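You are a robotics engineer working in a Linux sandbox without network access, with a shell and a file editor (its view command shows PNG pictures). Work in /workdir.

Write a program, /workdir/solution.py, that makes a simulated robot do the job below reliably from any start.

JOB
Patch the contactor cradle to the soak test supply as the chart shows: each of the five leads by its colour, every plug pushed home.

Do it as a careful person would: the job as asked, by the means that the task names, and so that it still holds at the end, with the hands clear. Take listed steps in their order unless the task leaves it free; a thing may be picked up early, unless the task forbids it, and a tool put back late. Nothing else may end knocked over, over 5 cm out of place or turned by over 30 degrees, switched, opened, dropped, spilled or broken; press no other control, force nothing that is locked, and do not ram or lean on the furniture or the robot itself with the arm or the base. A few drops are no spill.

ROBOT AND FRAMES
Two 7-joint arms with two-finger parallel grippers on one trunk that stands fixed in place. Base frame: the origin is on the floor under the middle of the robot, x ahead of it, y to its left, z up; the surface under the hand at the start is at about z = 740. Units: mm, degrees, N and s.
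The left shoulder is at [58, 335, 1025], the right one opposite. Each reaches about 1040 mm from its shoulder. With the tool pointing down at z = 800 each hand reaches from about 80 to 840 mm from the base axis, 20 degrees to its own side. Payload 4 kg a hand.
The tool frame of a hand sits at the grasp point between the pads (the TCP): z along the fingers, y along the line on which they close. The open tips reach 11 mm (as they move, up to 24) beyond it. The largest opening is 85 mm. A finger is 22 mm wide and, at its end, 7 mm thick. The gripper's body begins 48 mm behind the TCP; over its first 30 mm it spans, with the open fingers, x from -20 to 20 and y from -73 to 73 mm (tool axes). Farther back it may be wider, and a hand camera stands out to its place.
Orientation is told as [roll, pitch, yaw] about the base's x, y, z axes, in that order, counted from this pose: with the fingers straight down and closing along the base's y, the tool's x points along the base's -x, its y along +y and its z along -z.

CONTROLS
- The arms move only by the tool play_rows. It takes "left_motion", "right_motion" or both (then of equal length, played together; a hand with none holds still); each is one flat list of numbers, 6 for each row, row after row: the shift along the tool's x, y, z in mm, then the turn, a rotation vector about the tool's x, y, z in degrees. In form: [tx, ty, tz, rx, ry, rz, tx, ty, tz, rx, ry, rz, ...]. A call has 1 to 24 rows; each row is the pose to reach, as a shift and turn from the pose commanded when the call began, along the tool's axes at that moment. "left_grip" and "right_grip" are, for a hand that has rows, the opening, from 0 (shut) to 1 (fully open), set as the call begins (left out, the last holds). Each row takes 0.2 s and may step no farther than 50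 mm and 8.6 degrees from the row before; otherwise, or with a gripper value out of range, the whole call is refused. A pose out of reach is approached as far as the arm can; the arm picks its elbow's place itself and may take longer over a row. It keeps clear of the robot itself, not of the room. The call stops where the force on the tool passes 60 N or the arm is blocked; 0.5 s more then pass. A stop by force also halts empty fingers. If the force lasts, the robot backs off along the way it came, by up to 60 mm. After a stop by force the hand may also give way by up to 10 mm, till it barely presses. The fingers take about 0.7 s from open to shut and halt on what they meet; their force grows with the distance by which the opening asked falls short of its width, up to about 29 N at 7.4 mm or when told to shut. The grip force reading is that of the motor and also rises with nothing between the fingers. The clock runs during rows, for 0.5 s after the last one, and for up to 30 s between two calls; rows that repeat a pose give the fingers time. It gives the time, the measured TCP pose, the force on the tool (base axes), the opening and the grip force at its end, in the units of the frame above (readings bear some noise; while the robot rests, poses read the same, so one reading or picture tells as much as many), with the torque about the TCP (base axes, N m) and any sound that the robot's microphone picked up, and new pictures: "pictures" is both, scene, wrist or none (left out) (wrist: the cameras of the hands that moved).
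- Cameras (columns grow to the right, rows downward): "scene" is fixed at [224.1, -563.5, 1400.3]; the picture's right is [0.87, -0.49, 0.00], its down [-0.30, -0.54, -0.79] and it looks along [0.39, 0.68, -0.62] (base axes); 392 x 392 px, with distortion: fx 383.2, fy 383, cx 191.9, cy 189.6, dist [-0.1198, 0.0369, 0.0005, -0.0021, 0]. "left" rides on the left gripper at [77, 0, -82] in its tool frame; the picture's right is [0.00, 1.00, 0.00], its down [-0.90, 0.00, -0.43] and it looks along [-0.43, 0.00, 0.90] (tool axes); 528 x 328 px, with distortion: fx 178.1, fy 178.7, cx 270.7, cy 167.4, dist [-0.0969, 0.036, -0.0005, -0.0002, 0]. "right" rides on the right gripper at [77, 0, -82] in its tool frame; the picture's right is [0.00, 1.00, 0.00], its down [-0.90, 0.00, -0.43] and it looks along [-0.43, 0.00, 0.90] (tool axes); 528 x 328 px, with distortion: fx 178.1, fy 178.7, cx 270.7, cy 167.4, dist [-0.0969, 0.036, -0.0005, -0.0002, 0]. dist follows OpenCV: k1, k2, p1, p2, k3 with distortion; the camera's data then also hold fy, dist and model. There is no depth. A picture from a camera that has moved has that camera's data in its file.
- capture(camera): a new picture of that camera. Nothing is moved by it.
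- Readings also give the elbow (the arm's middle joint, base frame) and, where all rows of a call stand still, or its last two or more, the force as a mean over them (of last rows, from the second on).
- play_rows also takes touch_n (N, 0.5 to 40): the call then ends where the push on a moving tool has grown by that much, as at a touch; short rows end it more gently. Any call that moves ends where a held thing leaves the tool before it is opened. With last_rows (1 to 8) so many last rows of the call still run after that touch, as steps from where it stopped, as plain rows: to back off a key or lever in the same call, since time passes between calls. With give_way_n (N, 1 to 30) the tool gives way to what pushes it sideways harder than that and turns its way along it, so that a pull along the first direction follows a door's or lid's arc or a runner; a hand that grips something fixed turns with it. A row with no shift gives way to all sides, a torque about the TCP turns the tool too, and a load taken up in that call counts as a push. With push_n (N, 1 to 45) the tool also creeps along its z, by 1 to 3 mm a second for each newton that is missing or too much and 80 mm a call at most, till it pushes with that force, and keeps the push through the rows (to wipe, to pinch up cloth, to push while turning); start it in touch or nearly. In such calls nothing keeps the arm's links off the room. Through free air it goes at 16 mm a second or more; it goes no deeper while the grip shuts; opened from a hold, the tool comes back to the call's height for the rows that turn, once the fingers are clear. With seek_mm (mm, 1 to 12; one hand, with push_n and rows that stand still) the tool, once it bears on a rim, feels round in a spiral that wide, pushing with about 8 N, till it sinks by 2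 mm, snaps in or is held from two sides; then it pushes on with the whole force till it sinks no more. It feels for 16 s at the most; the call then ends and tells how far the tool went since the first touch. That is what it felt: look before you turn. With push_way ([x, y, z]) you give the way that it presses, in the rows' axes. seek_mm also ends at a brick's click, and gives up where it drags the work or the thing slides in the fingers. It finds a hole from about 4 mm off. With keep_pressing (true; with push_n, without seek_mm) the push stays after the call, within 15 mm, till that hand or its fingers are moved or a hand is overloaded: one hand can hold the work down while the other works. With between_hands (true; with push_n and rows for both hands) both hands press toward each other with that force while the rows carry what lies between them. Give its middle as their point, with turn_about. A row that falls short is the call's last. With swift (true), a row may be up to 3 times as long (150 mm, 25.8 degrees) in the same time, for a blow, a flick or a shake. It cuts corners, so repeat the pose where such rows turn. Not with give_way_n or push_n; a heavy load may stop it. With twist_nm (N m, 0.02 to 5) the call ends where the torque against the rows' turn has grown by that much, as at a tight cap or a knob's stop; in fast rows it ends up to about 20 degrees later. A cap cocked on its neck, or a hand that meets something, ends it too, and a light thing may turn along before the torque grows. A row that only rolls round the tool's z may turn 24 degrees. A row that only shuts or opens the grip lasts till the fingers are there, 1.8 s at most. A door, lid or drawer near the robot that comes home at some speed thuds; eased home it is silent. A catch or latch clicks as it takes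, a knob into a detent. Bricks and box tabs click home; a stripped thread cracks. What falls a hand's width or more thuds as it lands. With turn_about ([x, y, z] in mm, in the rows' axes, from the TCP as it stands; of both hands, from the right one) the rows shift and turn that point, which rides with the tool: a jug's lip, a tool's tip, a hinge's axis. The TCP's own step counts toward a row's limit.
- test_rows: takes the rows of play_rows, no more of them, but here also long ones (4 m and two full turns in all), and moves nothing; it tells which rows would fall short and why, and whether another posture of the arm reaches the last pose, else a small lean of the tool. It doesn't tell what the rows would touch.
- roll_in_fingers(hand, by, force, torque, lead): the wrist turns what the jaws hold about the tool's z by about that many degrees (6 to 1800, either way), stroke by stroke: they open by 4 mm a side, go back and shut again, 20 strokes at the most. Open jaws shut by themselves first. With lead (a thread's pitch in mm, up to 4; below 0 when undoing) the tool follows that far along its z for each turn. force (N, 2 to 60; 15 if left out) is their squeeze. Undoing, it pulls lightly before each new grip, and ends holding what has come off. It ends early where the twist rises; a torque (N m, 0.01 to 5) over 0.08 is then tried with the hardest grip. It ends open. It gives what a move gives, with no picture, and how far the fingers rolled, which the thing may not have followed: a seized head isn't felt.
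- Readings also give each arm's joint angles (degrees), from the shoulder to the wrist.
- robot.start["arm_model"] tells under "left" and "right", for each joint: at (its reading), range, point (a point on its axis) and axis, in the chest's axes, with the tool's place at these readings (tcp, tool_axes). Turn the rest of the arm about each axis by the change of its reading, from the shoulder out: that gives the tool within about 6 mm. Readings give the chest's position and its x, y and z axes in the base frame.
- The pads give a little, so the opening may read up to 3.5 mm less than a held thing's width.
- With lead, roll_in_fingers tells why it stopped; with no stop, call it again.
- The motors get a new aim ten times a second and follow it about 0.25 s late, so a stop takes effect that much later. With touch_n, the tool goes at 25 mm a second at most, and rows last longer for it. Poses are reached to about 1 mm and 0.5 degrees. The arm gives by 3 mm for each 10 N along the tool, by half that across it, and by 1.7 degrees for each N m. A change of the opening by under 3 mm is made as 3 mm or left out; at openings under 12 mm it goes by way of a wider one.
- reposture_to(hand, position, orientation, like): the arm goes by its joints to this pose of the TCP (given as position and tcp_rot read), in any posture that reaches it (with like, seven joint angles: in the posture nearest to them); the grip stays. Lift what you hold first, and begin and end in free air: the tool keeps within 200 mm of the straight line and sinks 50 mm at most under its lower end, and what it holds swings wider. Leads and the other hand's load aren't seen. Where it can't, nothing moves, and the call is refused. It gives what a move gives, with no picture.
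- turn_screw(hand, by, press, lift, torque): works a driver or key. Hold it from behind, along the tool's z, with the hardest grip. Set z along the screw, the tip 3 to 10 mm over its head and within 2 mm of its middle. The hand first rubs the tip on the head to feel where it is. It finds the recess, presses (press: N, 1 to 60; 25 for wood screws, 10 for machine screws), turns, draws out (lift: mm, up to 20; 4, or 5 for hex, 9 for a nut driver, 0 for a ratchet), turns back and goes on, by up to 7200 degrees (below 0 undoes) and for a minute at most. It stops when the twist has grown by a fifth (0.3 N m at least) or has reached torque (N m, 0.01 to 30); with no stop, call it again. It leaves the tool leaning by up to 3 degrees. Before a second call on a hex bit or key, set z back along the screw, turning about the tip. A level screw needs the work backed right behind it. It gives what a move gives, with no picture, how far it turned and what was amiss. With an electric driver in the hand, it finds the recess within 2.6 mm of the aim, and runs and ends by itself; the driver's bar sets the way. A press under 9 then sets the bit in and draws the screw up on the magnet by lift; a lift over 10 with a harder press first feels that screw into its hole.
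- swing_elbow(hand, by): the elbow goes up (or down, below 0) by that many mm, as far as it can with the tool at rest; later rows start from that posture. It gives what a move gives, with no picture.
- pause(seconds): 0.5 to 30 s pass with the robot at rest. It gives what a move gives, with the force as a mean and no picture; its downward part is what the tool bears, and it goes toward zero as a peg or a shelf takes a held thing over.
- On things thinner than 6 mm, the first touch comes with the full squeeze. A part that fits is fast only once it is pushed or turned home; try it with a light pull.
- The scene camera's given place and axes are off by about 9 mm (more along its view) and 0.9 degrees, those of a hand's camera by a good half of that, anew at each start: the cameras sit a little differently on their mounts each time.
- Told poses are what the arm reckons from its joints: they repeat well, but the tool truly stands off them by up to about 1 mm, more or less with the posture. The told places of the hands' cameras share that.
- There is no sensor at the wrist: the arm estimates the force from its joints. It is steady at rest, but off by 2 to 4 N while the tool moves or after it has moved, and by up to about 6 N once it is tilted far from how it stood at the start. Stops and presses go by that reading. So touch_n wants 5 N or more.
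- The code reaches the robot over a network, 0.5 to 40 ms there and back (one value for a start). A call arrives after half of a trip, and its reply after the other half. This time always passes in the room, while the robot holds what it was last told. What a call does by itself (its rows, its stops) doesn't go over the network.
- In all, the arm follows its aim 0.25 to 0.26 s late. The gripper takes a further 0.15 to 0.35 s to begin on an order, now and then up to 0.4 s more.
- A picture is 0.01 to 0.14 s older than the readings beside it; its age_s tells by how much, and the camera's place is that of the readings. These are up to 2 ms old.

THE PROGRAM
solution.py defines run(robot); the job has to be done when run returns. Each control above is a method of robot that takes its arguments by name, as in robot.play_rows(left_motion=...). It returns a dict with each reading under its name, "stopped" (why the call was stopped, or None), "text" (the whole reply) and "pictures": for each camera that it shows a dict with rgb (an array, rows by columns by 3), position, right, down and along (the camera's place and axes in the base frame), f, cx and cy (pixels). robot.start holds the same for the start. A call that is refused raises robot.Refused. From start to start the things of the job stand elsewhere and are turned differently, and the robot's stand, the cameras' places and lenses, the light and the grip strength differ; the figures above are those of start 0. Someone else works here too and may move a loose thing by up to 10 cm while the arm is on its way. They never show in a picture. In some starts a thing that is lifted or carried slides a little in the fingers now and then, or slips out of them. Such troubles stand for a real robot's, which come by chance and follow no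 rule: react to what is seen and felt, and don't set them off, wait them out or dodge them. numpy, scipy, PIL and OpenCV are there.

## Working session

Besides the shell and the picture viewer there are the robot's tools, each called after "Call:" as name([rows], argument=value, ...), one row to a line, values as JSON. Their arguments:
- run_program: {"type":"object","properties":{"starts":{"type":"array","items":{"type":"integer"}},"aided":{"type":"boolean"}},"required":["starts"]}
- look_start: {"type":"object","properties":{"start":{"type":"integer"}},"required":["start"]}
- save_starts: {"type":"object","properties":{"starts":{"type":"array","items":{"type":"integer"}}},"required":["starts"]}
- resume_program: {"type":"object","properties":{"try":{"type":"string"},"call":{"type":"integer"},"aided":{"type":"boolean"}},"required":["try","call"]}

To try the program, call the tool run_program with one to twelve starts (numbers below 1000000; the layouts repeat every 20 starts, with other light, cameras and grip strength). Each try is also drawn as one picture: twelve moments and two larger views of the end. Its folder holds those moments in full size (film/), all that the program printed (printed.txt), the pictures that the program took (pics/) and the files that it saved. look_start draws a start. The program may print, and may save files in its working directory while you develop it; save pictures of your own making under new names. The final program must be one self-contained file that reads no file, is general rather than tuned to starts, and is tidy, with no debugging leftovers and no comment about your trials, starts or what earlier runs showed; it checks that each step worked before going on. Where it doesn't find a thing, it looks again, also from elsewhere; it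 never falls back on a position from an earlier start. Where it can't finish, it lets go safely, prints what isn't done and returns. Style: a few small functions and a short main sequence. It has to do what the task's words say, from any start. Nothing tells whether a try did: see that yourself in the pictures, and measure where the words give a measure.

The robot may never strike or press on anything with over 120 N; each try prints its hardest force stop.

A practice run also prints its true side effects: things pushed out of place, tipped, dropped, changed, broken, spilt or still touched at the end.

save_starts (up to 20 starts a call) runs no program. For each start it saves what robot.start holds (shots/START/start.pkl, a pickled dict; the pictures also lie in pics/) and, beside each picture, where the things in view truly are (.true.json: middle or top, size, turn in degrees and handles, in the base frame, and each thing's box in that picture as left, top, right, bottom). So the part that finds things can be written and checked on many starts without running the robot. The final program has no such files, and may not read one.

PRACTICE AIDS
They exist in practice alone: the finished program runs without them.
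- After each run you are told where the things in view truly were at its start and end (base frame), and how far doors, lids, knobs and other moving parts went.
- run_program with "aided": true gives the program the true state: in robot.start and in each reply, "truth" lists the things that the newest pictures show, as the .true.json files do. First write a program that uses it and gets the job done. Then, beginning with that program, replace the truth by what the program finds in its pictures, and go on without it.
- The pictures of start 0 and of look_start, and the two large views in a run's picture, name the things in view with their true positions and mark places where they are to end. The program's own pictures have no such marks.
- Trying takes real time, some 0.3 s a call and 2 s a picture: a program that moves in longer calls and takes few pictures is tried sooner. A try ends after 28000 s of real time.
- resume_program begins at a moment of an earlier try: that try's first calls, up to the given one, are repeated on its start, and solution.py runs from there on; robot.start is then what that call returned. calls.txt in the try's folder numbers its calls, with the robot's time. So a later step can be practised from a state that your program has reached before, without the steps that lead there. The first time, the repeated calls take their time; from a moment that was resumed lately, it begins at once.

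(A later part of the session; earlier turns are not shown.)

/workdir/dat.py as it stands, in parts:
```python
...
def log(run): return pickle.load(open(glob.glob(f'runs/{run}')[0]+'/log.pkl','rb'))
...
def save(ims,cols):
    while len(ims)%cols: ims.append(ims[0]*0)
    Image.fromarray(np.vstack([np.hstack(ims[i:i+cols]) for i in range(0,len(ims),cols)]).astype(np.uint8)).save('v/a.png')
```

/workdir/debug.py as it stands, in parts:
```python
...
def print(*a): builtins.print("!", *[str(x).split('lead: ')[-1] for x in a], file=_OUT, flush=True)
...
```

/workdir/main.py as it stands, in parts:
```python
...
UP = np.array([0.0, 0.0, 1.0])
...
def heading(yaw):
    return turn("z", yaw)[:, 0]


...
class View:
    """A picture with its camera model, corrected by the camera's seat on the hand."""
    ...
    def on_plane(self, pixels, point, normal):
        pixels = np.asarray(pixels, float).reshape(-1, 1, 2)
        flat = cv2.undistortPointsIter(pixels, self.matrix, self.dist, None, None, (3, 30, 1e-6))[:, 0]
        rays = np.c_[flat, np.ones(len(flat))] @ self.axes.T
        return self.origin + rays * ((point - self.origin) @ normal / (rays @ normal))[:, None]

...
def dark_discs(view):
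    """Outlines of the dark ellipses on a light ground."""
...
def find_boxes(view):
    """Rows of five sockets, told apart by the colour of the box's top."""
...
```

Call:
run_program(starts=[0,23,32,36,24,26,28,30,31,35,37,38], aided=true)

```text
start 0: the program ran to its end; ended at 1013 s after 856 calls; force stops 0; side effects: none; picture: runs/014_start0/film.png
truly, at the start (base frame, mm): brown lead middle [340.0, -3.0, 743.0]; brown plug middle [451.0, 64.0, 746.0], turned -69.0 degrees; brown plug middle [468.0, 19.0, 746.0], turned -69.0 degrees; black lead middle [325.0, -160.0, 744.0]; black plug middle [451.0, -127.0, 747.0], turned -86.0 degrees; black plug middle [455.0, -174.0, 746.0], turned -86.0 degrees; grey lead middle [481.0, 217.0, 744.0]; grey plug middle [570.0, 313.0, 746.0], turned -54.0 degrees; grey plug middle [599.0, 274.0, 746.0], turned -54.0 degrees; red lead middle [414.0, 162.0, 743.0]; red plug middle [540.0, 195.0, 747.0], turned -85.0 degrees; red plug middle [544.0, 148.0, 746.0], turned -85.0 degrees; blue lead middle [395.0, -96.0, 743.0]; blue plug middle [524.0, -45.0, 746.0], turned -77.0 degrees; blue plug middle [517.0, -95.0, 746.0], turned -76.0 degrees; grease pen middle [610.0, -270.0, 795.0], turned -90.0 degrees
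truly, at the end (base frame, mm): brown lead middle [493.0, -40.0, 769.0]; brown plug middle [581.0, -150.0, 790.0], turned -178.0 degrees; brown plug middle [582.0, -34.0, 778.0], turned -90.0 degrees; black lead middle [483.0, 26.0, 758.0]; black plug middle [582.0, 176.0, 778.0], turned -89.0 degrees; black plug middle [582.0, -70.0, 778.0], turned -90.0 degrees; grey lead middle [492.0, 15.0, 770.0]; grey plug middle [582.0, 140.0, 778.0], turned -89.0 degrees; grey plug middle [582.0, -106.0, 778.0], turned -91.0 degrees; red lead middle [470.0, 17.0, 759.0]; red plug middle [582.0, 104.0, 778.0], turned -90.0 degrees; red plug middle [582.0, 2.0, 778.0], turned -90.0 degrees; blue lead middle [466.0, -45.0, 760.0]; blue plug middle [582.0, 68.0, 778.0], turned -90.0 degrees; blue plug middle [582.0, -142.0, 778.0], turned -90.0 degrees; grease pen middle [610.0, -270.0, 795.0], turned -90.0 degrees

start 23: the program ran to its end; ended at 635 s after 497 calls; force stops 0; side effects: none; picture: runs/014_start23/film.png
truly, at the start (base frame, mm): brown lead middle [370.0, 47.0, 744.0]; brown plug middle [500.0, 65.0, 746.0], turned -94.0 degrees; brown plug middle [496.0, 18.0, 746.0], turned -95.0 degrees; black lead middle [314.0, -77.0, 743.0]; black plug middle [431.0, -134.0, 746.0], turned -126.0 degrees; black plug middle [402.0, -173.0, 746.0], turned -126.0 degrees; grey lead middle [456.0, 355.0, 756.0]; grey plug middle [574.0, 304.0, 746.0], turned -127.0 degrees; grey plug middle [545.0, 265.0, 746.0], turned -127.0 degrees; red lead middle [405.0, 187.0, 743.0]; red plug middle [534.0, 196.0, 746.0], turned -97.0 degrees; red plug middle [529.0, 148.0, 746.0], turned -97.0 degrees; blue lead middle [363.0, -5.0, 743.0]; blue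 plug middle [488.0, -31.0, 746.0], turned -110.0 degrees; blue plug middle [479.0, -68.0, 746.0], turned -110.0 degrees; black thumb nut middle [440.0, 539.0, 855.0], turned -90.0 degrees
truly, at the end (base frame, mm): brown lead middle [480.0, 74.0, 760.0]; brown plug middle [582.0, 212.0, 778.0], turned -90.0 degrees; brown plug middle [582.0, -34.0, 778.0], turned -90.0 degrees; black lead middle [473.0, 47.0, 762.0]; black plug middle [582.0, 176.0, 778.0], turned -90.0 degrees; black plug middle [582.0, -70.0, 778.0], turned -90.0 degrees; grey lead middle [470.0, 23.0, 761.0]; grey plug middle [582.0, 140.0, 778.0], turned -90.0 degrees; grey plug middle [582.0, -106.0, 778.0], turned -90.0 degrees; red lead middle [458.0, 49.0, 755.0]; red plug middle [582.0, 104.0, 778.0], turned -90.0 degrees; red plug middle [582.0, 2.0, 778.0], turned -90.0 degrees; blue lead middle [465.0, -38.0, 759.0]; blue plug middle [582.0, 68.0, 778.0], turned -90.0 degrees; blue plug middle [582.0, -142.0, 778.0], turned -90.0 degrees; black thumb nut middle [440.0, 539.0, 855.0], turned -90.0 degrees

start 32: the program ran to its end; ended at 27 s after 21 calls; force stops 0; side effects: none; picture: runs/014_start32/film.png
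truly, at the start (base frame, mm): brown lead middle [406.0, -18.0, 743.0]; brown plug middle [537.0, -13.0, 746.0], turned -96.0 degrees; brown plug middle [529.0, -60.0, 746.0], turned -99.0 degrees; black lead middle [365.0, -205.0, 743.0]; black plug middle [495.0, -205.0, 746.0], turned -101.0 degrees; black plug middle [486.0, -253.0, 746.0], turned -101.0 degrees; grey lead middle [363.0, 171.0, 743.0]; grey plug middle [485.0, 218.0, 746.0], turned -79.0 degrees; grey plug middle [494.0, 171.0, 746.0], turned -79.0 degrees; red lead middle [363.0, 33.0, 744.0]; red plug middle [477.0, 92.0, 746.0], turned -70.0 degrees; red plug middle [494.0, 50.0, 746.0], turned -75.0 degrees; blue lead middle [393.0, -92.0, 743.0]; blue plug middle [523.0, -100.0, 746.0], turned -104.0 degrees; blue plug middle [511.0, -147.0, 746.0], turned -104.0 degrees; scrap tray middle [375.0, 360.0, 753.0], turned -90.0 degrees
truly, at the end (base frame, mm): brown lead middle [406.0, -18.0, 743.0]; brown plug middle [537.0, -13.0, 746.0], turned -96.0 degrees; brown plug middle [529.0, -60.0, 746.0], turned -99.0 degrees; black lead middle [365.0, -205.0, 743.0]; black plug middle [495.0, -205.0, 746.0], turned -101.0 degrees; black plug middle [486.0, -253.0, 746.0], turned -101.0 degrees; grey lead middle [363.0, 171.0, 743.0]; grey plug middle [485.0, 218.0, 746.0], turned -79.0 degrees; grey plug middle [494.0, 171.0, 746.0], turned -79.0 degrees; red lead middle [363.0, 33.0, 744.0]; red plug middle [477.0, 92.0, 746.0], turned -70.0 degrees; red plug middle [494.0, 50.0, 746.0], turned -75.0 degrees; blue lead middle [393.0, -92.0, 743.0]; blue plug middle [523.0, -100.0, 746.0], turned -104.0 degrees; blue plug middle [511.0, -147.0, 746.0], turned -104.0 degrees; black thumb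 nut middle [440.0, 489.0, 855.0], turned -90.0 degrees

start 36: the program ran to its end; ended at 777 s after 638 calls; force stops 0; side effects: none; picture: runs/014_start36/film.png
truly, at the start (base frame, mm): brown lead middle [412.0, 80.0, 743.0]; brown plug middle [538.0, 112.0, 746.0], turned -86.0 degrees; brown plug middle [541.0, 64.0, 746.0], turned -86.0 degrees; black lead middle [379.0, -157.0, 743.0]; black plug middle [490.0, -102.0, 747.0], turned -80.0 degrees; black plug middle [511.0, -137.0, 746.0], turned -73.0 degrees; grey lead middle [406.0, 262.0, 744.0]; grey plug middle [521.0, 304.0, 746.0], turned -81.0 degrees; grey plug middle [541.0, 266.0, 746.0], turned -87.0 degrees; red lead middle [405.0, 229.0, 745.0]; red plug middle [545.0, 206.0, 746.0], turned -104.0 degrees; red plug middle [504.0, 165.0, 746.0], turned -105.0 degrees; blue lead middle [419.0, -77.0, 744.0]; blue plug middle [522.0, 6.0, 746.0], turned -62.0 degrees; blue plug middle [541.0, -37.0, 746.0], turned -60.0 degrees; grease pen middle [610.0, -220.0, 795.0], turned -90.0 degrees
truly, at the end (base frame, mm): brown lead middle [495.0, 145.0, 764.0]; brown plug middle [582.0, 262.0, 778.0], turned -90.0 degrees; brown plug middle [582.0, 16.0, 778.0], turned -90.0 degrees; black lead middle [488.0, 100.0, 767.0]; black plug middle [582.0, -20.0, 778.0], turned -90.0 degrees; black plug middle [582.0, 226.0, 778.0], turned -89.0 degrees; grey lead middle [472.0, 76.0, 760.0]; grey plug middle [582.0, 190.0, 778.0], turned -90.0 degrees; grey plug middle [582.0, -56.0, 778.0], turned -90.0 degrees; red lead middle [460.0, 122.0, 757.0]; red plug middle [582.0, 154.0, 778.0], turned -90.0 degrees; red plug middle [582.0, 52.0, 778.0], turned -90.0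 degrees; blue lead middle [466.0, 9.0, 760.0]; blue plug middle [582.0, 118.0, 778.0], turned -90.0 degrees; blue plug middle [582.0, -92.0, 778.0], turned -90.0 degrees; black thumb nut middle [440.0, 589.0, 855.0], turned -90.0 degrees

start 24: the program ran to its end; ended at 1009 s after 856 calls; force stops 0; side effects: none; picture: runs/014_start24/film.png
truly, at the start (base frame, mm): brown lead middle [300.0, -40.0, 744.0]; brown plug middle [408.0, 56.0, 746.0], turned -58.0 degrees; brown plug middle [403.0, 2.0, 746.0], turned -45.0 degrees; black lead middle [340.0, -180.0, 743.0]; black plug middle [461.0, -132.0, 746.0], turned -79.0 degrees; black plug middle [470.0, -179.0, 746.0], turned -79.0 degrees; grey lead middle [341.0, 307.0, 743.0]; grey plug middle [472.0, 307.0, 746.0], turned -108.0 degrees; grey plug middle [458.0, 262.0, 746.0], turned -108.0 degrees; red lead middle [358.0, 198.0, 743.0]; red plug middle [487.0, 180.0, 746.0], turned -109.0 degrees; red plug middle [471.0, 134.0, 746.0], turned -109.0 degrees; blue lead middle [365.0, -85.0, 744.0]; blue plug middle [492.0, -68.0, 746.0], turned -91.0 degrees; blue plug middle [494.0, -95.0, 746.0], turned -86.0 degrees; black thumb nut middle [390.0, 539.0, 855.0], turned -90.0 degrees
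truly, at the end (base frame, mm): brown lead middle [421.0, 83.0, 761.0]; brown plug middle [532.0, 212.0, 778.0], turned -90.0 degrees; brown plug middle [532.0, -34.0, 778.0], turned -90.0 degrees; black lead middle [420.0, 56.0, 760.0]; black plug middle [532.0, 176.0, 778.0], turned -90.0 degrees; black plug middle [531.0, -70.0, 778.0], turned -89.0 degrees; grey lead middle [439.0, 21.0, 771.0]; grey plug middle [531.0, -106.0, 778.0], turned -90.0 degrees; grey plug middle [532.0, 140.0, 778.0], turned -90.0 degrees; red lead middle [408.0, 61.0, 755.0]; red plug middle [532.0, 104.0, 778.0], turned -90.0 degrees; red plug middle [532.0, 2.0, 778.0], turned -90.0 degrees; blue lead middle [454.0, -62.0, 763.0]; blue plug middle [534.0, -155.0, 746.0], turned -172.0 degrees; blue plug middle [532.0, -142.0, 778.0], turned -45.0 degrees; black thumb nut middle [390.0, 539.0, 855.0], turned -90.0 degrees

start 26: the program ran to its end; ended at 692 s after 538 calls; force stops 0; side effects: none; picture: runs/014_start26/film.png
truly, at the start (base frame, mm): brown lead middle [410.0, -66.0, 743.0]; brown plug middle [537.0, -36.0, 746.0], turned -88.0 degrees; brown plug middle [539.0, -84.0, 746.0], turned -88.0 degrees; black lead middle [426.0, -260.0, 744.0]; black plug middle [551.0, -231.0, 746.0], turned -87.0 degrees; black plug middle [556.0, -275.0, 746.0], turned -87.0 degrees; grey lead middle [479.0, 200.0, 743.0]; grey plug middle [609.0, 186.0, 746.0], turned -111.0 degrees; grey plug middle [592.0, 142.0, 746.0], turned -111.0 degrees; red lead middle [435.0, 96.0, 743.0]; red plug middle [565.0, 88.0, 746.0], turned -104.0 degrees; red plug middle [553.0, 42.0, 746.0], turned -104.0 degrees; blue lead middle [402.0, -192.0, 744.0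]; blue plug middle [517.0, -128.0, 746.0], turned -69.0 degrees; blue plug middle [527.0, -171.0, 746.0], turned -71.0 degrees; scrap tray middle [425.0, 310.0, 753.0], turned -90.0 degrees
truly, at the end (base frame, mm): brown lead middle [526.0, -21.0, 758.0]; brown plug middle [632.0, 112.0, 778.0], turned -90.0 degrees; brown plug middle [632.0, -134.0, 778.0], turned -90.0 degrees; black lead middle [529.0, -60.0, 766.0]; black plug middle [632.0, 76.0, 778.0], turned 90.0 degrees; black plug middle [632.0, -170.0, 778.0], turned -90.0 degrees; grey lead middle [520.0, -85.0, 761.0]; grey plug middle [632.0, 40.0, 778.0], turned -90.0 degrees; grey plug middle [632.0, -206.0, 778.0], turned -90.0 degrees; red lead middle [507.0, -49.0, 755.0]; red plug middle [632.0, 4.0, 778.0], turned -90.0 degrees; red plug middle [632.0, -98.0, 778.0], turned -90.0 degrees; blue lead middle [532.0, -128.0, 760.0]; blue plug middle [632.0, -32.0, 778.0], turned -90.0 degrees; blue plug middle [632.0, -242.0, 778.0], turned -90.0 degrees; black thumb nut middle [490.0, 439.0, 855.0], turned -90.0 degrees

start 28: the program ran to its end; ended at 586 s after 461 calls; force stops 0; side effects: none; picture: runs/014_start28/film.png
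truly, at the start (base frame, mm): brown lead middle [307.0, 124.0, 743.0]; brown plug middle [437.0, 128.0, 746.0], turned -99.0 degrees; brown plug middle [430.0, 80.0, 746.0], turned -99.0 degrees; black lead middle [309.0, -131.0, 743.0]; black plug middle [429.0, -80.0, 746.0], turned -78.0 degrees; black plug middle [439.0, -127.0, 746.0], turned -78.0 degrees; grey lead middle [381.0, 364.0, 743.0]; grey plug middle [513.0, 346.0, 746.0], turned -125.0 degrees; grey plug middle [486.0, 307.0, 746.0], turned -125.0 degrees; red lead middle [339.0, 196.0, 743.0]; red plug middle [466.0, 224.0, 746.0], turned -88.0 degrees; red plug middle [468.0, 176.0, 746.0], turned -88.0 degrees; blue lead middle [320.0, 46.0, 743.0]; blue plug middle [450.0, 33.0, 746.0], turned -107.0 degrees; blue plug middle [436.0, -13.0, 746.0], turned -107.0 degrees; black thumb nut middle [390.0, 589.0, 855.0], turned -90.0 degrees
truly, at the end (base frame, mm): brown lead middle [431.0, 126.0, 762.0]; brown plug middle [532.0, 16.0, 778.0], turned -90.0 degrees; black lead middle [425.0, 94.0, 763.0]; black plug middle [532.0, -20.0, 778.0], turned -90.0 degrees; grey lead middle [420.0, 68.0, 760.0]; grey plug middle [532.0, 190.0, 778.0], turned -90.0 degrees; grey plug middle [532.0, -56.0, 778.0], turned -90.0 degrees; red lead middle [408.0, 99.0, 755.0]; red plug middle [532.0, 154.0, 778.0], turned -90.0 degrees; red plug middle [532.0, 52.0, 778.0], turned -90.0 degrees; blue lead middle [415.0, 13.0, 760.0]; blue plug middle [532.0, 118.0, 778.0], turned -90.0 degrees; blue plug middle [532.0, -92.0, 778.0], turned -90.0 degrees; scrap tray middle [325.0, 460.0, 753.0], turned -90.0 degrees; swab tube middle [560.0, -420.0, 785.0], turned -90.0 degrees; contact cleaner can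 middle [560.0, -352.0, 802.0], turned -90.0 degrees

start 30: the program ran to its end; ended at 573 s after 460 calls; force stops 0; side effects: none; picture: runs/014_start30/film.png
truly, at the start (base frame, mm): brown lead middle [357.0, 138.0, 744.0]; brown plug middle [483.0, 106.0, 746.0], turned -111.0 degrees; brown plug middle [466.0, 70.0, 746.0], turned -114.0 degrees; black lead middle [411.0, -93.0, 743.0]; black plug middle [541.0, -86.0, 746.0], turned -97.0 degrees; black plug middle [535.0, -133.0, 746.0], turned -97.0 degrees; grey lead middle [376.0, 345.0, 743.0]; grey plug middle [506.0, 356.0, 746.0], turned -96.0 degrees; grey plug middle [500.0, 308.0, 746.0], turned -96.0 degrees; red lead middle [387.0, 193.0, 743.0]; red plug middle [508.0, 232.0, 746.0], turned -85.0 degrees; red plug middle [520.0, 185.0, 746.0], turned -84.0 degrees; blue lead middle [385.0, 53.0, 743.0]; blue plug middle [509.0, 11.0, 746.0], turned -119.0 degrees; blue plug middle [485.0, -30.0, 746.0], turned -119.0 degrees; grease pen middle [610.0, -220.0, 795.0], turned -90.0 degrees
truly, at the end (base frame, mm): brown lead middle [471.0, 140.0, 761.0]; brown plug middle [582.0, 262.0, 778.0], turned -90.0 degrees; brown plug middle [582.0, 16.0, 778.0], turned -90.0 degrees; black lead middle [471.0, 99.0, 762.0]; black plug middle [582.0, 226.0, 778.0], turned -90.0 degrees; black plug middle [582.0, -20.0, 778.0], turned -90.0 degrees; grey lead middle [484.0, 69.0, 776.0]; grey plug middle [582.0, -56.0, 778.0], turned -90.0 degrees; grey plug middle [582.0, 190.0, 778.0], turned -90.0 degrees; red lead middle [457.0, 97.0, 756.0]; red plug middle [582.0, 154.0, 778.0], turned -90.0 degrees; red plug middle [582.0, 52.0, 778.0], turned -90.0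 degrees; blue lead middle [467.0, 9.0, 759.0]; blue plug middle [582.0, 118.0, 778.0], turned -90.0 degrees; blue plug middle [582.0, -92.0, 778.0], turned -90.0 degrees; black thumb nut middle [440.0, 589.0, 855.0], turned -90.0 degrees

start 31: the program ran to its end; ended at 900 s after 734 calls; force stops 0; side effects: none; picture: runs/014_start31/film.png
truly, at the start (base frame, mm): brown lead middle [440.0, -12.0, 744.0]; brown plug middle [557.0, 38.0, 746.0], turned -80.0 degrees; brown plug middle [573.0, -9.0, 746.0], turned -80.0 degrees; black lead middle [377.0, -173.0, 743.0]; black plug middle [506.0, -160.0, 746.0], turned -95.0 degrees; black plug middle [502.0, -208.0, 746.0], turned -95.0 degrees; grey lead middle [446.0, 307.0, 743.0]; grey plug middle [578.0, 319.0, 746.0], turned -100.0 degrees; grey plug middle [569.0, 271.0, 746.0], turned -100.0 degrees; red lead middle [467.0, 193.0, 743.0]; red plug middle [590.0, 151.0, 746.0], turned -120.0 degrees; red plug middle [566.0, 109.0, 746.0], turned -120.0 degrees; blue lead middle [410.0, -51.0, 744.0]; blue plug middle [540.0, -62.0, 747.0], turned -103.0 degrees; blue plug middle [527.0, -108.0, 746.0], turned -106.0 degrees; black thumb nut middle [490.0, 539.0, 855.0], turned -90.0 degrees
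truly, at the end (base frame, mm): brown lead middle [522.0, 90.0, 761.0]; brown plug middle [632.0, 212.0, 778.0], turned -90.0 degrees; brown plug middle [632.0, -34.0, 778.0], turned -90.0 degrees; black lead middle [539.0, 65.0, 783.0]; black plug middle [632.0, 176.0, 778.0], turned -90.0 degrees; black plug middle [632.0, -70.0, 778.0], turned -91.0 degrees; grey lead middle [561.0, 32.0, 779.0]; grey plug middle [632.0, -105.0, 778.0], turned -91.0 degrees; grey plug middle [632.0, 140.0, 778.0], turned -90.0 degrees; red lead middle [508.0, 59.0, 754.0]; red plug middle [632.0, 104.0, 778.0], turned -90.0 degrees; red plug middle [632.0, 2.0, 778.0], turned -90.0 degrees; blue lead middle [516.0, -38.0, 758.0]; blue plug middle [632.0, 68.0, 778.0], turned -90.0 degrees; blue plug middle [632.0, -142.0, 778.0], turned -90.0 degrees; black thumb nut middle [490.0, 539.0, 855.0], turned -90.0 degrees

start 35: the program ran to its end; ended at 590 s after 470 calls; force stops 0; side effects: none; picture: runs/014_start35/film.png
truly, at the start (base frame, mm): brown lead middle [340.0, 18.0, 744.0]; brown plug middle [468.0, 29.0, 746.0], turned -95.0 degrees; brown plug middle [465.0, -23.0, 746.0], turned -97.0 degrees; black lead middle [414.0, -267.0, 743.0]; black plug middle [523.0, -197.0, 746.0], turned -65.0 degrees; black plug middle [543.0, -241.0, 746.0], turned -65.0 degrees; grey lead middle [363.0, 238.0, 743.0]; grey plug middle [488.0, 197.0, 746.0], turned -121.0 degrees; grey plug middle [463.0, 156.0, 746.0], turned -121.0 degrees; red lead middle [412.0, 33.0, 743.0]; red plug middle [530.0, 70.0, 746.0], turned -92.0 degrees; red plug middle [547.0, 23.0, 746.0], turned -80.0 degrees; blue lead middle [389.0, -129.0, 743.0]; blue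 plug middle [516.0, -101.0, 746.0], turned -88.0 degrees; blue plug middle [517.0, -149.0, 746.0], turned -88.0 degrees; grease pen middle [610.0, -320.0, 795.0], turned -90.0 degrees
truly, at the end (base frame, mm): brown lead middle [478.0, 26.0, 762.0]; brown plug middle [582.0, 162.0, 778.0], turned -90.0 degrees; brown plug middle [582.0, -84.0, 778.0], turned -90.0 degrees; black lead middle [473.0, -1.0, 760.0]; black plug middle [582.0, 126.0, 778.0], turned -90.0 degrees; black plug middle [582.0, -120.0, 778.0], turned -90.0 degrees; grey lead middle [470.0, -26.0, 762.0]; grey plug middle [582.0, 90.0, 778.0], turned -90.0 degrees; grey plug middle [582.0, -156.0, 778.0], turned -90.0 degrees; red lead middle [458.0, 1.0, 755.0]; red plug middle [582.0, 54.0, 778.0], turned -90.0 degrees; red plug middle [582.0, -48.0, 778.0], turned -90.0 degrees; blue lead middle [465.0, -87.0, 760.0]; blue plug middle [582.0, 18.0, 778.0], turned -90.0 degrees; blue plug middle [582.0, -192.0, 778.0], turned -90.0 degrees; black thumb nut middle [440.0, 489.0, 855.0], turned -90.0 degrees

start 37: the program ran to its end; ended at 611 s after 465 calls; force stops 0; side effects: none; picture: runs/014_start37/film.png
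truly, at the start (base frame, mm): brown lead middle [303.0, -36.0, 743.0]; brown plug middle [430.0, -8.0, 746.0], turned -88.0 degrees; brown plug middle [432.0, -56.0, 746.0], turned -88.0 degrees; black lead middle [260.0, -268.0, 743.0]; black plug middle [363.0, -192.0, 746.0], turned -61.0 degrees; black plug middle [386.0, -234.0, 746.0], turned -61.0 degrees; grey lead middle [348.0, 141.0, 743.0]; grey plug middle [447.0, 226.0, 746.0], turned -61.0 degrees; grey plug middle [471.0, 184.0, 746.0], turned -61.0 degrees; red lead middle [303.0, 81.0, 744.0]; red plug middle [422.0, 135.0, 747.0], turned -76.0 degrees; red plug middle [433.0, 88.0, 746.0], turned -76.0 degrees; blue lead middle [301.0, -112.0, 743.0]; blue plug middle [430.0, -96.0, 746.0], turned -94.0 degrees; blue plug middle [427.0, -144.0, 746.0], turned -94.0 degrees; grease pen middle [560.0, -320.0, 795.0], turned -90.0 degrees
truly, at the end (base frame, mm): brown lead middle [421.0, 38.0, 759.0]; brown plug middle [532.0, 162.0, 778.0], turned -90.0 degrees; brown plug middle [532.0, -84.0, 778.0], turned -90.0 degrees; black lead middle [420.0, 5.0, 763.0]; black plug middle [532.0, 126.0, 778.0], turned -90.0 degrees; black plug middle [532.0, -120.0, 778.0], turned -90.0 degrees; grey lead middle [420.0, -33.0, 763.0]; grey plug middle [532.0, 90.0, 778.0], turned -90.0 degrees; grey plug middle [532.0, -156.0, 778.0], turned -90.0 degrees; red lead middle [408.0, -6.0, 757.0]; red plug middle [532.0, 54.0, 778.0], turned -90.0 degrees; red plug middle [532.0, -48.0, 778.0], turned -90.0 degrees; blue lead middle [415.0, -87.0, 759.0]; blue plug middle [532.0, 18.0, 778.0], turned -90.0 degrees; blue plug middle [532.0, -192.0, 778.0], turned -90.0 degrees; cleaning caddy middle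 [375.0, -420.0, 759.0], turned -90.0 degrees

start 38: the program ran to its end; ended at 560 s after 446 calls; force stops 0; side effects: none; picture: runs/014_start38/film.png
truly, at the start (base frame, mm): brown lead middle [404.0, -86.0, 743.0]; brown plug middle [508.0, -27.0, 746.0], turned -81.0 degrees; brown plug middle [543.0, -71.0, 746.0], turned -75.0 degrees; black lead middle [304.0, -312.0, 743.0]; black plug middle [416.0, -246.0, 746.0], turned -70.0 degrees; black plug middle [433.0, -291.0, 746.0], turned -70.0 degrees; grey lead middle [390.0, 206.0, 743.0]; grey plug middle [521.0, 196.0, 746.0], turned -110.0 degrees; grey plug middle [505.0, 150.0, 746.0], turned -110.0 degrees; red lead middle [391.0, 38.0, 743.0]; red plug middle [512.0, 86.0, 746.0], turned -79.0 degrees; red plug middle [521.0, 39.0, 746.0], turned -79.0 degrees; blue lead middle [394.0, -135.0, 744.0]; blue plug middle [519.0, -178.0, 746.0], turned -116.0 degrees; blue plug middle [494.0, -215.0, 746.0], turned -118.0 degrees; black thumb nut middle [440.0, 439.0, 855.0], turned -90.0 degrees
truly, at the end (base frame, mm): brown lead middle [471.0, -14.0, 759.0]; brown plug middle [582.0, 112.0, 778.0], turned -90.0 degrees; brown plug middle [582.0, -134.0, 778.0], turned -90.0 degrees; black lead middle [470.0, -47.0, 763.0]; black plug middle [582.0, 76.0, 778.0], turned -90.0 degrees; black plug middle [582.0, -170.0, 778.0], turned -90.0 degrees; grey lead middle [470.0, -85.0, 764.0]; grey plug middle [582.0, 40.0, 778.0], turned -90.0 degrees; grey plug middle [582.0, -206.0, 778.0], turned -90.0 degrees; red lead middle [460.0, -65.0, 756.0]; red plug middle [582.0, 4.0, 778.0], turned -90.0 degrees; red plug middle [582.0, -98.0, 778.0], turned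 -90.0 degrees; blue lead middle [465.0, -137.0, 760.0]; blue plug middle [582.0, -32.0, 778.0], turned -90.0 degrees; blue plug middle [582.0, -242.0, 778.0], turned -90.0 degrees; black thumb nut middle [440.0, 439.0, 855.0], turned -90.0 degrees
```

```bash
cd /workdir && python show.py '014_start0' '014_start24' '014_start32' '014_start31' | cut -c1-260; cat runs/014_start32/log.txt | grep '^[A-Z!]' | head -3
```

```text
== 014_start0 END 1013.4 cpu 73
  E red l p45 c163 [-59 168 0 19 0] [-1 -1 0 0] | G 14/43 slide[0 -26] | T tug i12 [-6 -30]
  E grey l p90 c364 [-17 214 0 54 0] [-1 -1 0 0] | G 1000/1000[0 0] | S 367 go_down touch [-2 2 2] | ! INWAY
  E grey l p95 c379 [-17 214 0 54 0] [-1 0 0 0] | G 1000/1000[0 0] | S 382 go_down touch [-2 1 2] | ! INWAY
  E grey l p100 c394 [-16 214 0 54 0] [-1 0 0 0] | G 1000/1000[0 0] | S 397 go_down touch [0 -1 2] | ! INWAY
  E grey l p105 c409 [-16 214 0 55 0] [-1 0 0 0] | G 1000/1000[0 0] | S 412 go_down touch [0 1 2] | ! INWAY
  E grey l p112 c428 [-16 214 0 55 0] [-2 0 0 0] | G 1000/1000[0 0] | S 431 go_down touch [-1 0 2] | ! INWAY
  E grey l p129 c486 [-40 188 0 55 0] [-2 0 0 0] | G 174/174[-6 3] | S 489 go_down touch [-1 2 2] | ! INWAY
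  E grey l p136 c505 [-40 188 0 55 0] [-2 0 0 0] | G 170/170[-6 3] | S 508 go_down touch [-2 0 2] | ! INWAY | ! NOTTHERE
  E grey l p150 c540 [-39 189 -1 51 -5] [-3 1 1 0] | G 1000/1000[0 0] | S 543 go_down touch [0 0 1] | ! INWAY | C 5 None
  E grey l p175 c598 [-40 188 0 55 0] [-2 0 0 0] | G 178/178[-6 3] | S 601 go_down touch [0 1 3] | ! INWAY
  E grey l p182 c617 [-40 189 0 55 0] [-2 0 0 0] | G 176/176[-6 3] | S 620 go_down touch [-1 1 6] | ! INWAY
  E grey l p189 c636 [-40 188 0 55 0] [-2 0 0 0] | G 178/178[-6 3] | S 642 tug touch [-2 -3 1] | T tug i14 [-11 10]
  E grey l p194 c655 [-55 199 0 59 0] [-1 0 0 0] | G 66/66[3 3] | S 661 tug touch [4 -2 -1] | T tug i11 [-2 1] | ! NOTTHERE
  E grey l p206 c690 [-48 195 0 52 0] [-2 0 0 0] | G 137/137[-6 3] | H 696 tug heard: pop | T tug i14 [-23 18]
  E grey l p211 c709 [-78 214 0 66 0] [-1 0 0 0] | G 29/48 slide[-30 0] | I [-2 -1 0 0] | P 17.2s[0.4 -0.4] | C L1 None | ! NOTTHERE x5 | ! TIME UP
== 014_start24 END 1009.4 cpu 56
  E blue r p53 c199 [-61 -147 0 -44 0] [-1 0 0 0] | G 26/33 slide[-30 0] | T tug i13 [-28 9]
  E blue r p58 c218 [-89 -139 0 -47 0] [-3 0 0 0] | G 0/0[0 0] | I [-1 1 1 0] | P 16.8s[0.5 -0.7] | C A2 3.6 [-2 1 0 0] | P 23.0[0.3 -3.1] | T pressed | C A2 3.6 [-2 1 -1 1] | P 26.8[0.1 -3.9] | T pressed | C A2 3.4 [-2 1 -1 1] | P 25.9[0.3 -3.2] | T pressed |
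  E grey l p106 c515 [-73 271 0 25 0] [-1 0 0 0] | G 0/0[0 0] | I [0 -1 0 0] | P 16.4s[0.1 -0.4] | C 0V None | C A2 2.7 [-1 -1 0 1]
  E blue r p134 c591 [-15 -187 0 -50 0] [-3 0 0 0] m318 | G 1000/1000[0 0] | S 597 tug touch [5 3 -4] | T tug i18 [-3 -1]
  E blue r p139 c610 [-16 -191 0 -60 0] [-2 -1 0 0] | G 1000/1000[0 0] | S 613 go_down touch [0 -1 2] | ! INWAY
  E blue r p146 c629 [-16 -191 2 -67 1] [-1 0 -2 0] m365 | G 1000/1000[0 0] | S 635 tug touch [2 -3 -3] | T tug i25 [3 13] | ! NOTTHERE x2
  E blue r p167 c684 [-15 -182 5 -68 1] [-1 2 -4 0] m378 | G 1000/1000[0 0] | S 690 tug touch [4 2 -6] | T tug i24 [1 2] | ! NOTTHERE
  E blue r p183 c727 [-13 -185 3 -67 0] [-1 0 -3 0] m337 | G 1000/1000[0 0] | S 730 go_down touch [0 0 4] | ! INWAY | ! NOTTHERE
  E blue r p199 c766 [-14 -184 4 -65 -3] [0 1 -4 0] m349 | G 1000/1000[0 0] | S 772 tug touch [6 5 -6] | T tug i24 [2 4] | C 0V None
  E blue r p224 c828 [-15 -185 4 -65 -4] [1 1 -4 0] m379 | G 1000/1000[0 0] | S 834 tug touch [5 4 -3] | T tug i24 [2 7]
  E blue r p229 c847 [-14 -185 3 -66 -3] [0 0 -4 0] m354 | G 1000/1000[0 0] | S 853 tug touch [7 3 -3] | T tug i24 [0 5] | ! TIME UP
== 014_start32 END 27.1 cpu 1
  ! Stopped: the sockets were not found | ! Not done: the brown lead is not home in socket L1. | ! Not done: the brown lead is not home in socket 1. | ! Not done: the red lead is not home in socket 24 V. | ! Not done: the red lead is not home in socket A1. | !
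== 014_start31 END 899.6 cpu 49
  E blue r p61 c233 [-89 -82 1 -53 -7] [-1 0 0 -7] | G 4/16 slide[0 -14] | S 238 go_down touch [1 -1 0] | ! INWAY
  E blue l p66 c251 [-78 -69 1 -42 -5] [-1 -1 1 -6] | G 7/29 slide[0 -26] | S 257 tug touch [3 -1 2] | T tug i15 [-6 -3]
  E blue r p71 c271 [-84 -76 1 -47 -8] [-1 1 0 -8] | G 7/32 slide[0 -14] | S 276 go_down touch [1 -1 0] | ! INWAY
  E blue l p76 c289 [-80 -72 1 -44 -6] [-2 -1 1 -5] | G 9/33 slide[0 -14] | T tug i0 [-28 -9]
  E blue l p81 c308 [-97 -68 1 -47 -5] [-1 0 0 -5] | G 13/31 slide[-30 0] | S 315 plug_in touch [3 1 2] | H 317 insert heard: thud | S 317 insert the held thing left the  [-1 -1 0] | ! the lead has caught on something
  E blue r p86 c329 [-80 -86 2 -50 -11] [-1 0 0 -10] | G 4/16 slide[0 -14] | ! NOTCLOSED plug alone | ! NOTTHERE x2
  E blue r p109 c387 [-76 -77 2 -46 -10] [-2 0 0 -9] | G 7/32 slide[0 -26] | S 393 tug touch [6 0 0] | T tug i15 [-8 -13]
  E grey l p138 c516 [-69 283 0 29 0] [-1 0 0 0] | G 0/0[0 0] | I [-1 1 0 0] | P 16.8s[0.2 -0.0] | C 0V None
  E blue r p166 c597 [-85 -86 3 -55 -10] [-1 0 0 -11] m492 | G 4/10 slide[0 -14] | I [-1 0 0 0] | P 17.6s[0.8 -0.5] | C 1 3.1 [-2 0 0 0] | P 23.4[0.5 -3.7] | T pressed
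! Stopped: the sockets were not found
! Not done: the brown lead is not home in socket L1.
! Not done: the brown lead is not home in socket 1.
```

```bash
cd /workdir && python - <<'E'
from dat import *
L=log('014_start32'); ims=[]
for e in L[:4]:
    v=View(e['pic']); im=e['pic']['rgb'].copy(); O=dark_discs(v)
    im=cv2.resize(im,None,fx=2,fy=2,interpolation=cv2.INTER_CUBIC)
    for o in O: cv2.polylines(im,[(o*2+.5).round().astype(np.int32)],True,(0,255,0),1)
    ims.append(im[::-1,::-1][90:330,170:870]); print(len(O),find_boxes(v))
for e in L[4:]: print(find_boxes(View(e['pic'])))
save(ims,2)
E
```

```text
13 {}
17 {}
12 {}
15 {}
{'supply': array([588.06,  81.74, 778.  ,  -0.93])}
{'supply': array([586.29,  88.66, 778.  ,  -0.84])}
{}
{}
```

View /workdir/v/a.png

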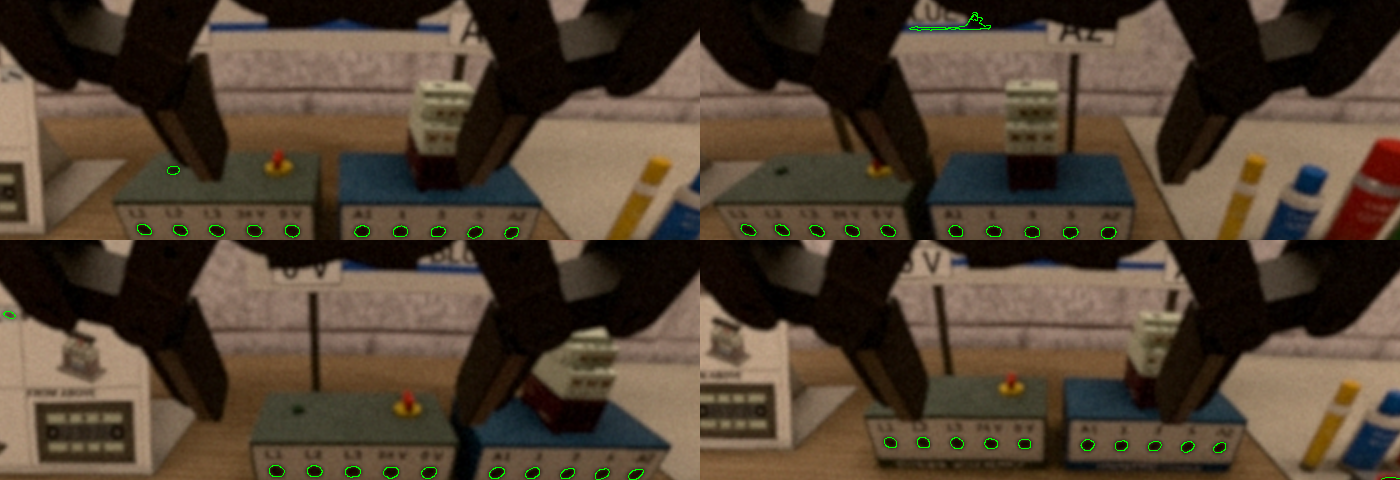

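```bash
cd /workdir && python - <<'E'
from dat import *
def sizes(e):
    v=View(e['pic']); O=dark_discs(v); P=np.array([v.on_plane(o.mean(0),UP*778,UP)[0] for o in O]); out=[]
    for o,p in zip(O,P):
        if 500<p[0]<680 and abs(p[1])<300:
            off=v.on_plane(o,p,heading(0))-p; out.append((round(p[0]),round(p[1]),*np.round(cv2.fitEllipse(off[:,1:].astype(np.float32))[1],1)))
    return np.array(sorted(out,key=lambda x:x[1]))
L=log('014_start32'); print(sizes(L[0]).T)
for r in sorted(glob.glob('runs/01[34]_*')):
    L=log(r[5:]); s=sizes(L[0]); print(r[9:],sum(e['tag']=='search_boxes' for e in L),np.median(s[:,2:],0),end='; ')
E
```

```text
[[ 581.   581.   582.   583.   583.   584.   585.   585.   586.   587. ]
 [-180.  -146.  -113.   -80.   -46.    15.    49.    83.   118.   152. ]
 [  12.4   12.4   11.4   12.    12.2   12.8   12.9   12.4   11.7   12.3]
 [  12.9   13.    12.8   13.1   13.1   13.    13.2   13.6   12.9   13.1]]
start0 1 [14.45 14.9 ]; start1 1 [14.2 15. ]; start12 3 [12.7  13.45]; start14 1 [15.7 16.2]; start16 1 [14.5 15. ]; start19 1 [16.  16.6]; start3 1 [14.7 15. ]; start7 1 [14.45 14.75]; start0 1 [14.3 14.9]; start23 1 [15.1 15.5]; start24 1 [13.3 14.7]; start26 1 [15.1 15.5]; start28 1 [15.7 16.4]; start30 1 [15.45 15.8 ]; start31 1 [15.  15.5]; start32 8 [12.35 13.05]; start35 1 [13.8 14.1]; start36 1 [14.  14.7]; start37 1 [13.7  14.35]; start38 1 [15.5 16.1]; 
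```

```bash
cd /workdir && grep -E '^ +(36[5-8]|38[0-3]|39[5-8]|48[7-9]|69[1-7]) ' runs/014_start0/log.txt | cut -c1-150; grep '^[A-Z!]' runs/014_start24/log.txt | sed -n '24,52p' | tr '\n' '|' | cut -c1-1200
```

```text
  365 l 468s go_down [595.6 274.4 840.    0.    0.   79. ] e [ 0.4 -0.2 -0.3 -0.1 -0.2  0.3] F [-0.4  0.5  1.1] w 22.1 
  366 l 470s go_down [595.6 274.4 800.5   0.    0.   79. ] e [-0.2 -0.   0.4 -0.1 -0.2  0.2] F [0.8 0.9 1.5] w 22.1 
  367 l 472s go_down [595.6 274.4 765.5   0.    0.   79. ] e [ 0.1 -0.  11.4  0.  -0.2  0.2] F [-2.2  1.7  2.1] w 22.1 stopped in row 8 (left hand): t
  368 l 472s patch [595.7 274.4 776.9   0.   -0.2  79.2] e [ 0.1  0.   0.2 -0.1  0.   0. ] F [-2.   1.4  1.4] w 22.1 
  380 l 488s go_down [595.6 274.3 840.    0.    0.   79.3] e [ 0.2  0.5  0.2 -0.1  0.   0.2] F [0.8 1.  1. ] w 22.1 
  381 l 490s go_down [595.6 274.3 800.5   0.    0.   79.3] e [-0.1 -0.6 -0.2 -0.1  0.   0.2] F [ 0.8 -0.3  0.5] w 22.1 
  382 l 492s go_down [595.6 274.3 765.5   0.    0.   79.3] e [ 0.2 -0.2 11.3  0.   0.   0.2] F [-1.7  0.7  2.2] w 22.1 stopped in row 7 (left hand): t
  383 l 492s patch [595.8 274.1 776.8   0.    0.   79.5] e [ 0.1 -0.1  0.1 -0.1  0.   0. ] F [-1.5  0.3  1.8] w 22.1 
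  395 l 508s go_down [595.7 274.3 840.    0.    0.   79.3] e [-0.4 -0.1 -0.3  0.2 -0.1  0.1] F [-0.4 -0.7 -0.1] w 22.1 
  396 l 509s go_down [595.7 274.3 800.5   0.    0.   79.3] e [-0.2  0.2  0.1  0.2 -0.2  0.1] F [-0.5  0.2 -0.5] w 22.1 
  397 l 511s go_down [595.7 274.3 765.5   0.    0.   79.3] e [ 0.7 -0.1 11.2  0.2 -0.1  0. ] F [ 0.5 -0.7  1.6] w 22.1 stopped in row 8 (left hand): t
  398 l 512s patch [596.4 274.2 776.7   0.2  -0.1  79.3] e [-0.1  0.1  0.  -0.1  0.   0. ] F [ 0.3 -0.8  1.2] w 22.1 
  487 l 621s go_down [537.  199.6 840.    0.    0.   29.7] e [-0.1 -1.  -0.5  0.2  0.2  0. ] F [0.8 0.2 1.9] w 22.1 
  488 l 622s go_down [537.  199.6 800.5   0.    0.   29.7] e [-0.   0.2 -0.3 -0.1  0.1  0. ] F [0.3 0.2 0.6] w 22.1 
  489 l 624s go_down [537.  199.6 765.5   0.    0.   29.7] e [ 0.1  0.8 11.  -0.1  0.   0. ] F [-1.2  1.6  2.1] w 22.1 stopped in row 7 (left hand): t
  691 l 840s go_down [521.6 198.9 840.    0.    0.   52. ] e [ 0.1 -0.5 -0.1  0.  -0.1  0. ] F [-0.4 -0.8  0.4] w 14.8 
  692 l 841s go_down [521.6 198.9 800.5   0.    0.   52. ] e [-0.1  0.  -0.1  0.   0.   0. ] F [ 0.7 -0.2  0.6] w 14.8 
  693 l 843s go_down [521.6 198.9 765.5   0.    0.   52. ] e [-0.5  0.1 -0.4  0.  -0.1  0. ] F [ 0.  -0.9  1.1] w 14.8 
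  694 l 844s tug [521.5 198.9 765.4   0.   -0.   52. ] e [-0.8  0.  -0.3  0.  -0.1  0. ] F [-1.3 -1.4  1.3] w 3.1 
  695 l 845s tug [521.5 198.9 771.4   0.   -0.   52. ] e [-0.3  0.   0.4  0.  -0.1  0. ] F [-2.4 -0.2 -0.5] w 3.1 
  696 l 847s tug [498.  217.3 771.5   0.    0.   52. ] e [ 0.6 -0.   0.1  0.  -0.1  0. ] F [-0.6 -0.9  0.3] w 3.1  heard: pop
  697 l 848s tug [498.1 217.3 767.5   0.   -0.   52. ] e [ 0.5 -0.  -0.1  0.   0.   0. ] F [ 0.2 -1.3  1.2] w 3.1 
G 26/33 slide[-30 0]|T tug i13 [-28 9]|E blue r p58 c218 [-89 -139 0 -47 0] [-3 0 0 0]|G 0/0[0 0]|I [-1 1 1 0]|P 16.8s[0.5 -0.7]|C A2 3.6 [-2 1 -0 0]|P 23.0[0.3 -3.1]|T pressed|C A2 3.6 [-2 1 -1 1]|P 26.8[0.1 -3.9]|T pressed|C A2 3.4 [-2 1 -1 1]|P 25.9[0.3 -3.2]|T pressed|C A2 3.9 [-2 1 -0 1]|P 25.2[0.3 -3.4]|T pressed|C A2 3.6 [-2 1 -1 1]|P 25.0[-0.0 -3.6]|T pressed|C A2 4.4 [-2 1 -0 1]|P 23.2[0.3 -3.1]|T pressed|C A2 3.2 [-2 1 -0 1]|P 26.7[0.2 -3.7]|T pressed|C A2 4.9 [-2 1 -1 1]|P 23.1[-0.2 -3.7]|
```

```bash
cd /workdir && python - <<'E'
from dat import *
ims=[]
def add(r,ks):
    L=log(f'014_start{r}')
    for k in ks:
        im=L[k]['pic']['rgb'][::-1,::-1][60:,40:490].copy(); im=cv2.resize(im,None,fx=1.05,fy=1.05); cv2.putText(im,f'{r}:{k} {L[k]["tag"]}',(4,16),0,0.55,(0,255,0),2); ims.append(im)
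add(24,(19,52,54,59,62,63,84,104,135)); add(31,(62,77,82))
save(ims,3)
E
```

```text
(no output)
```

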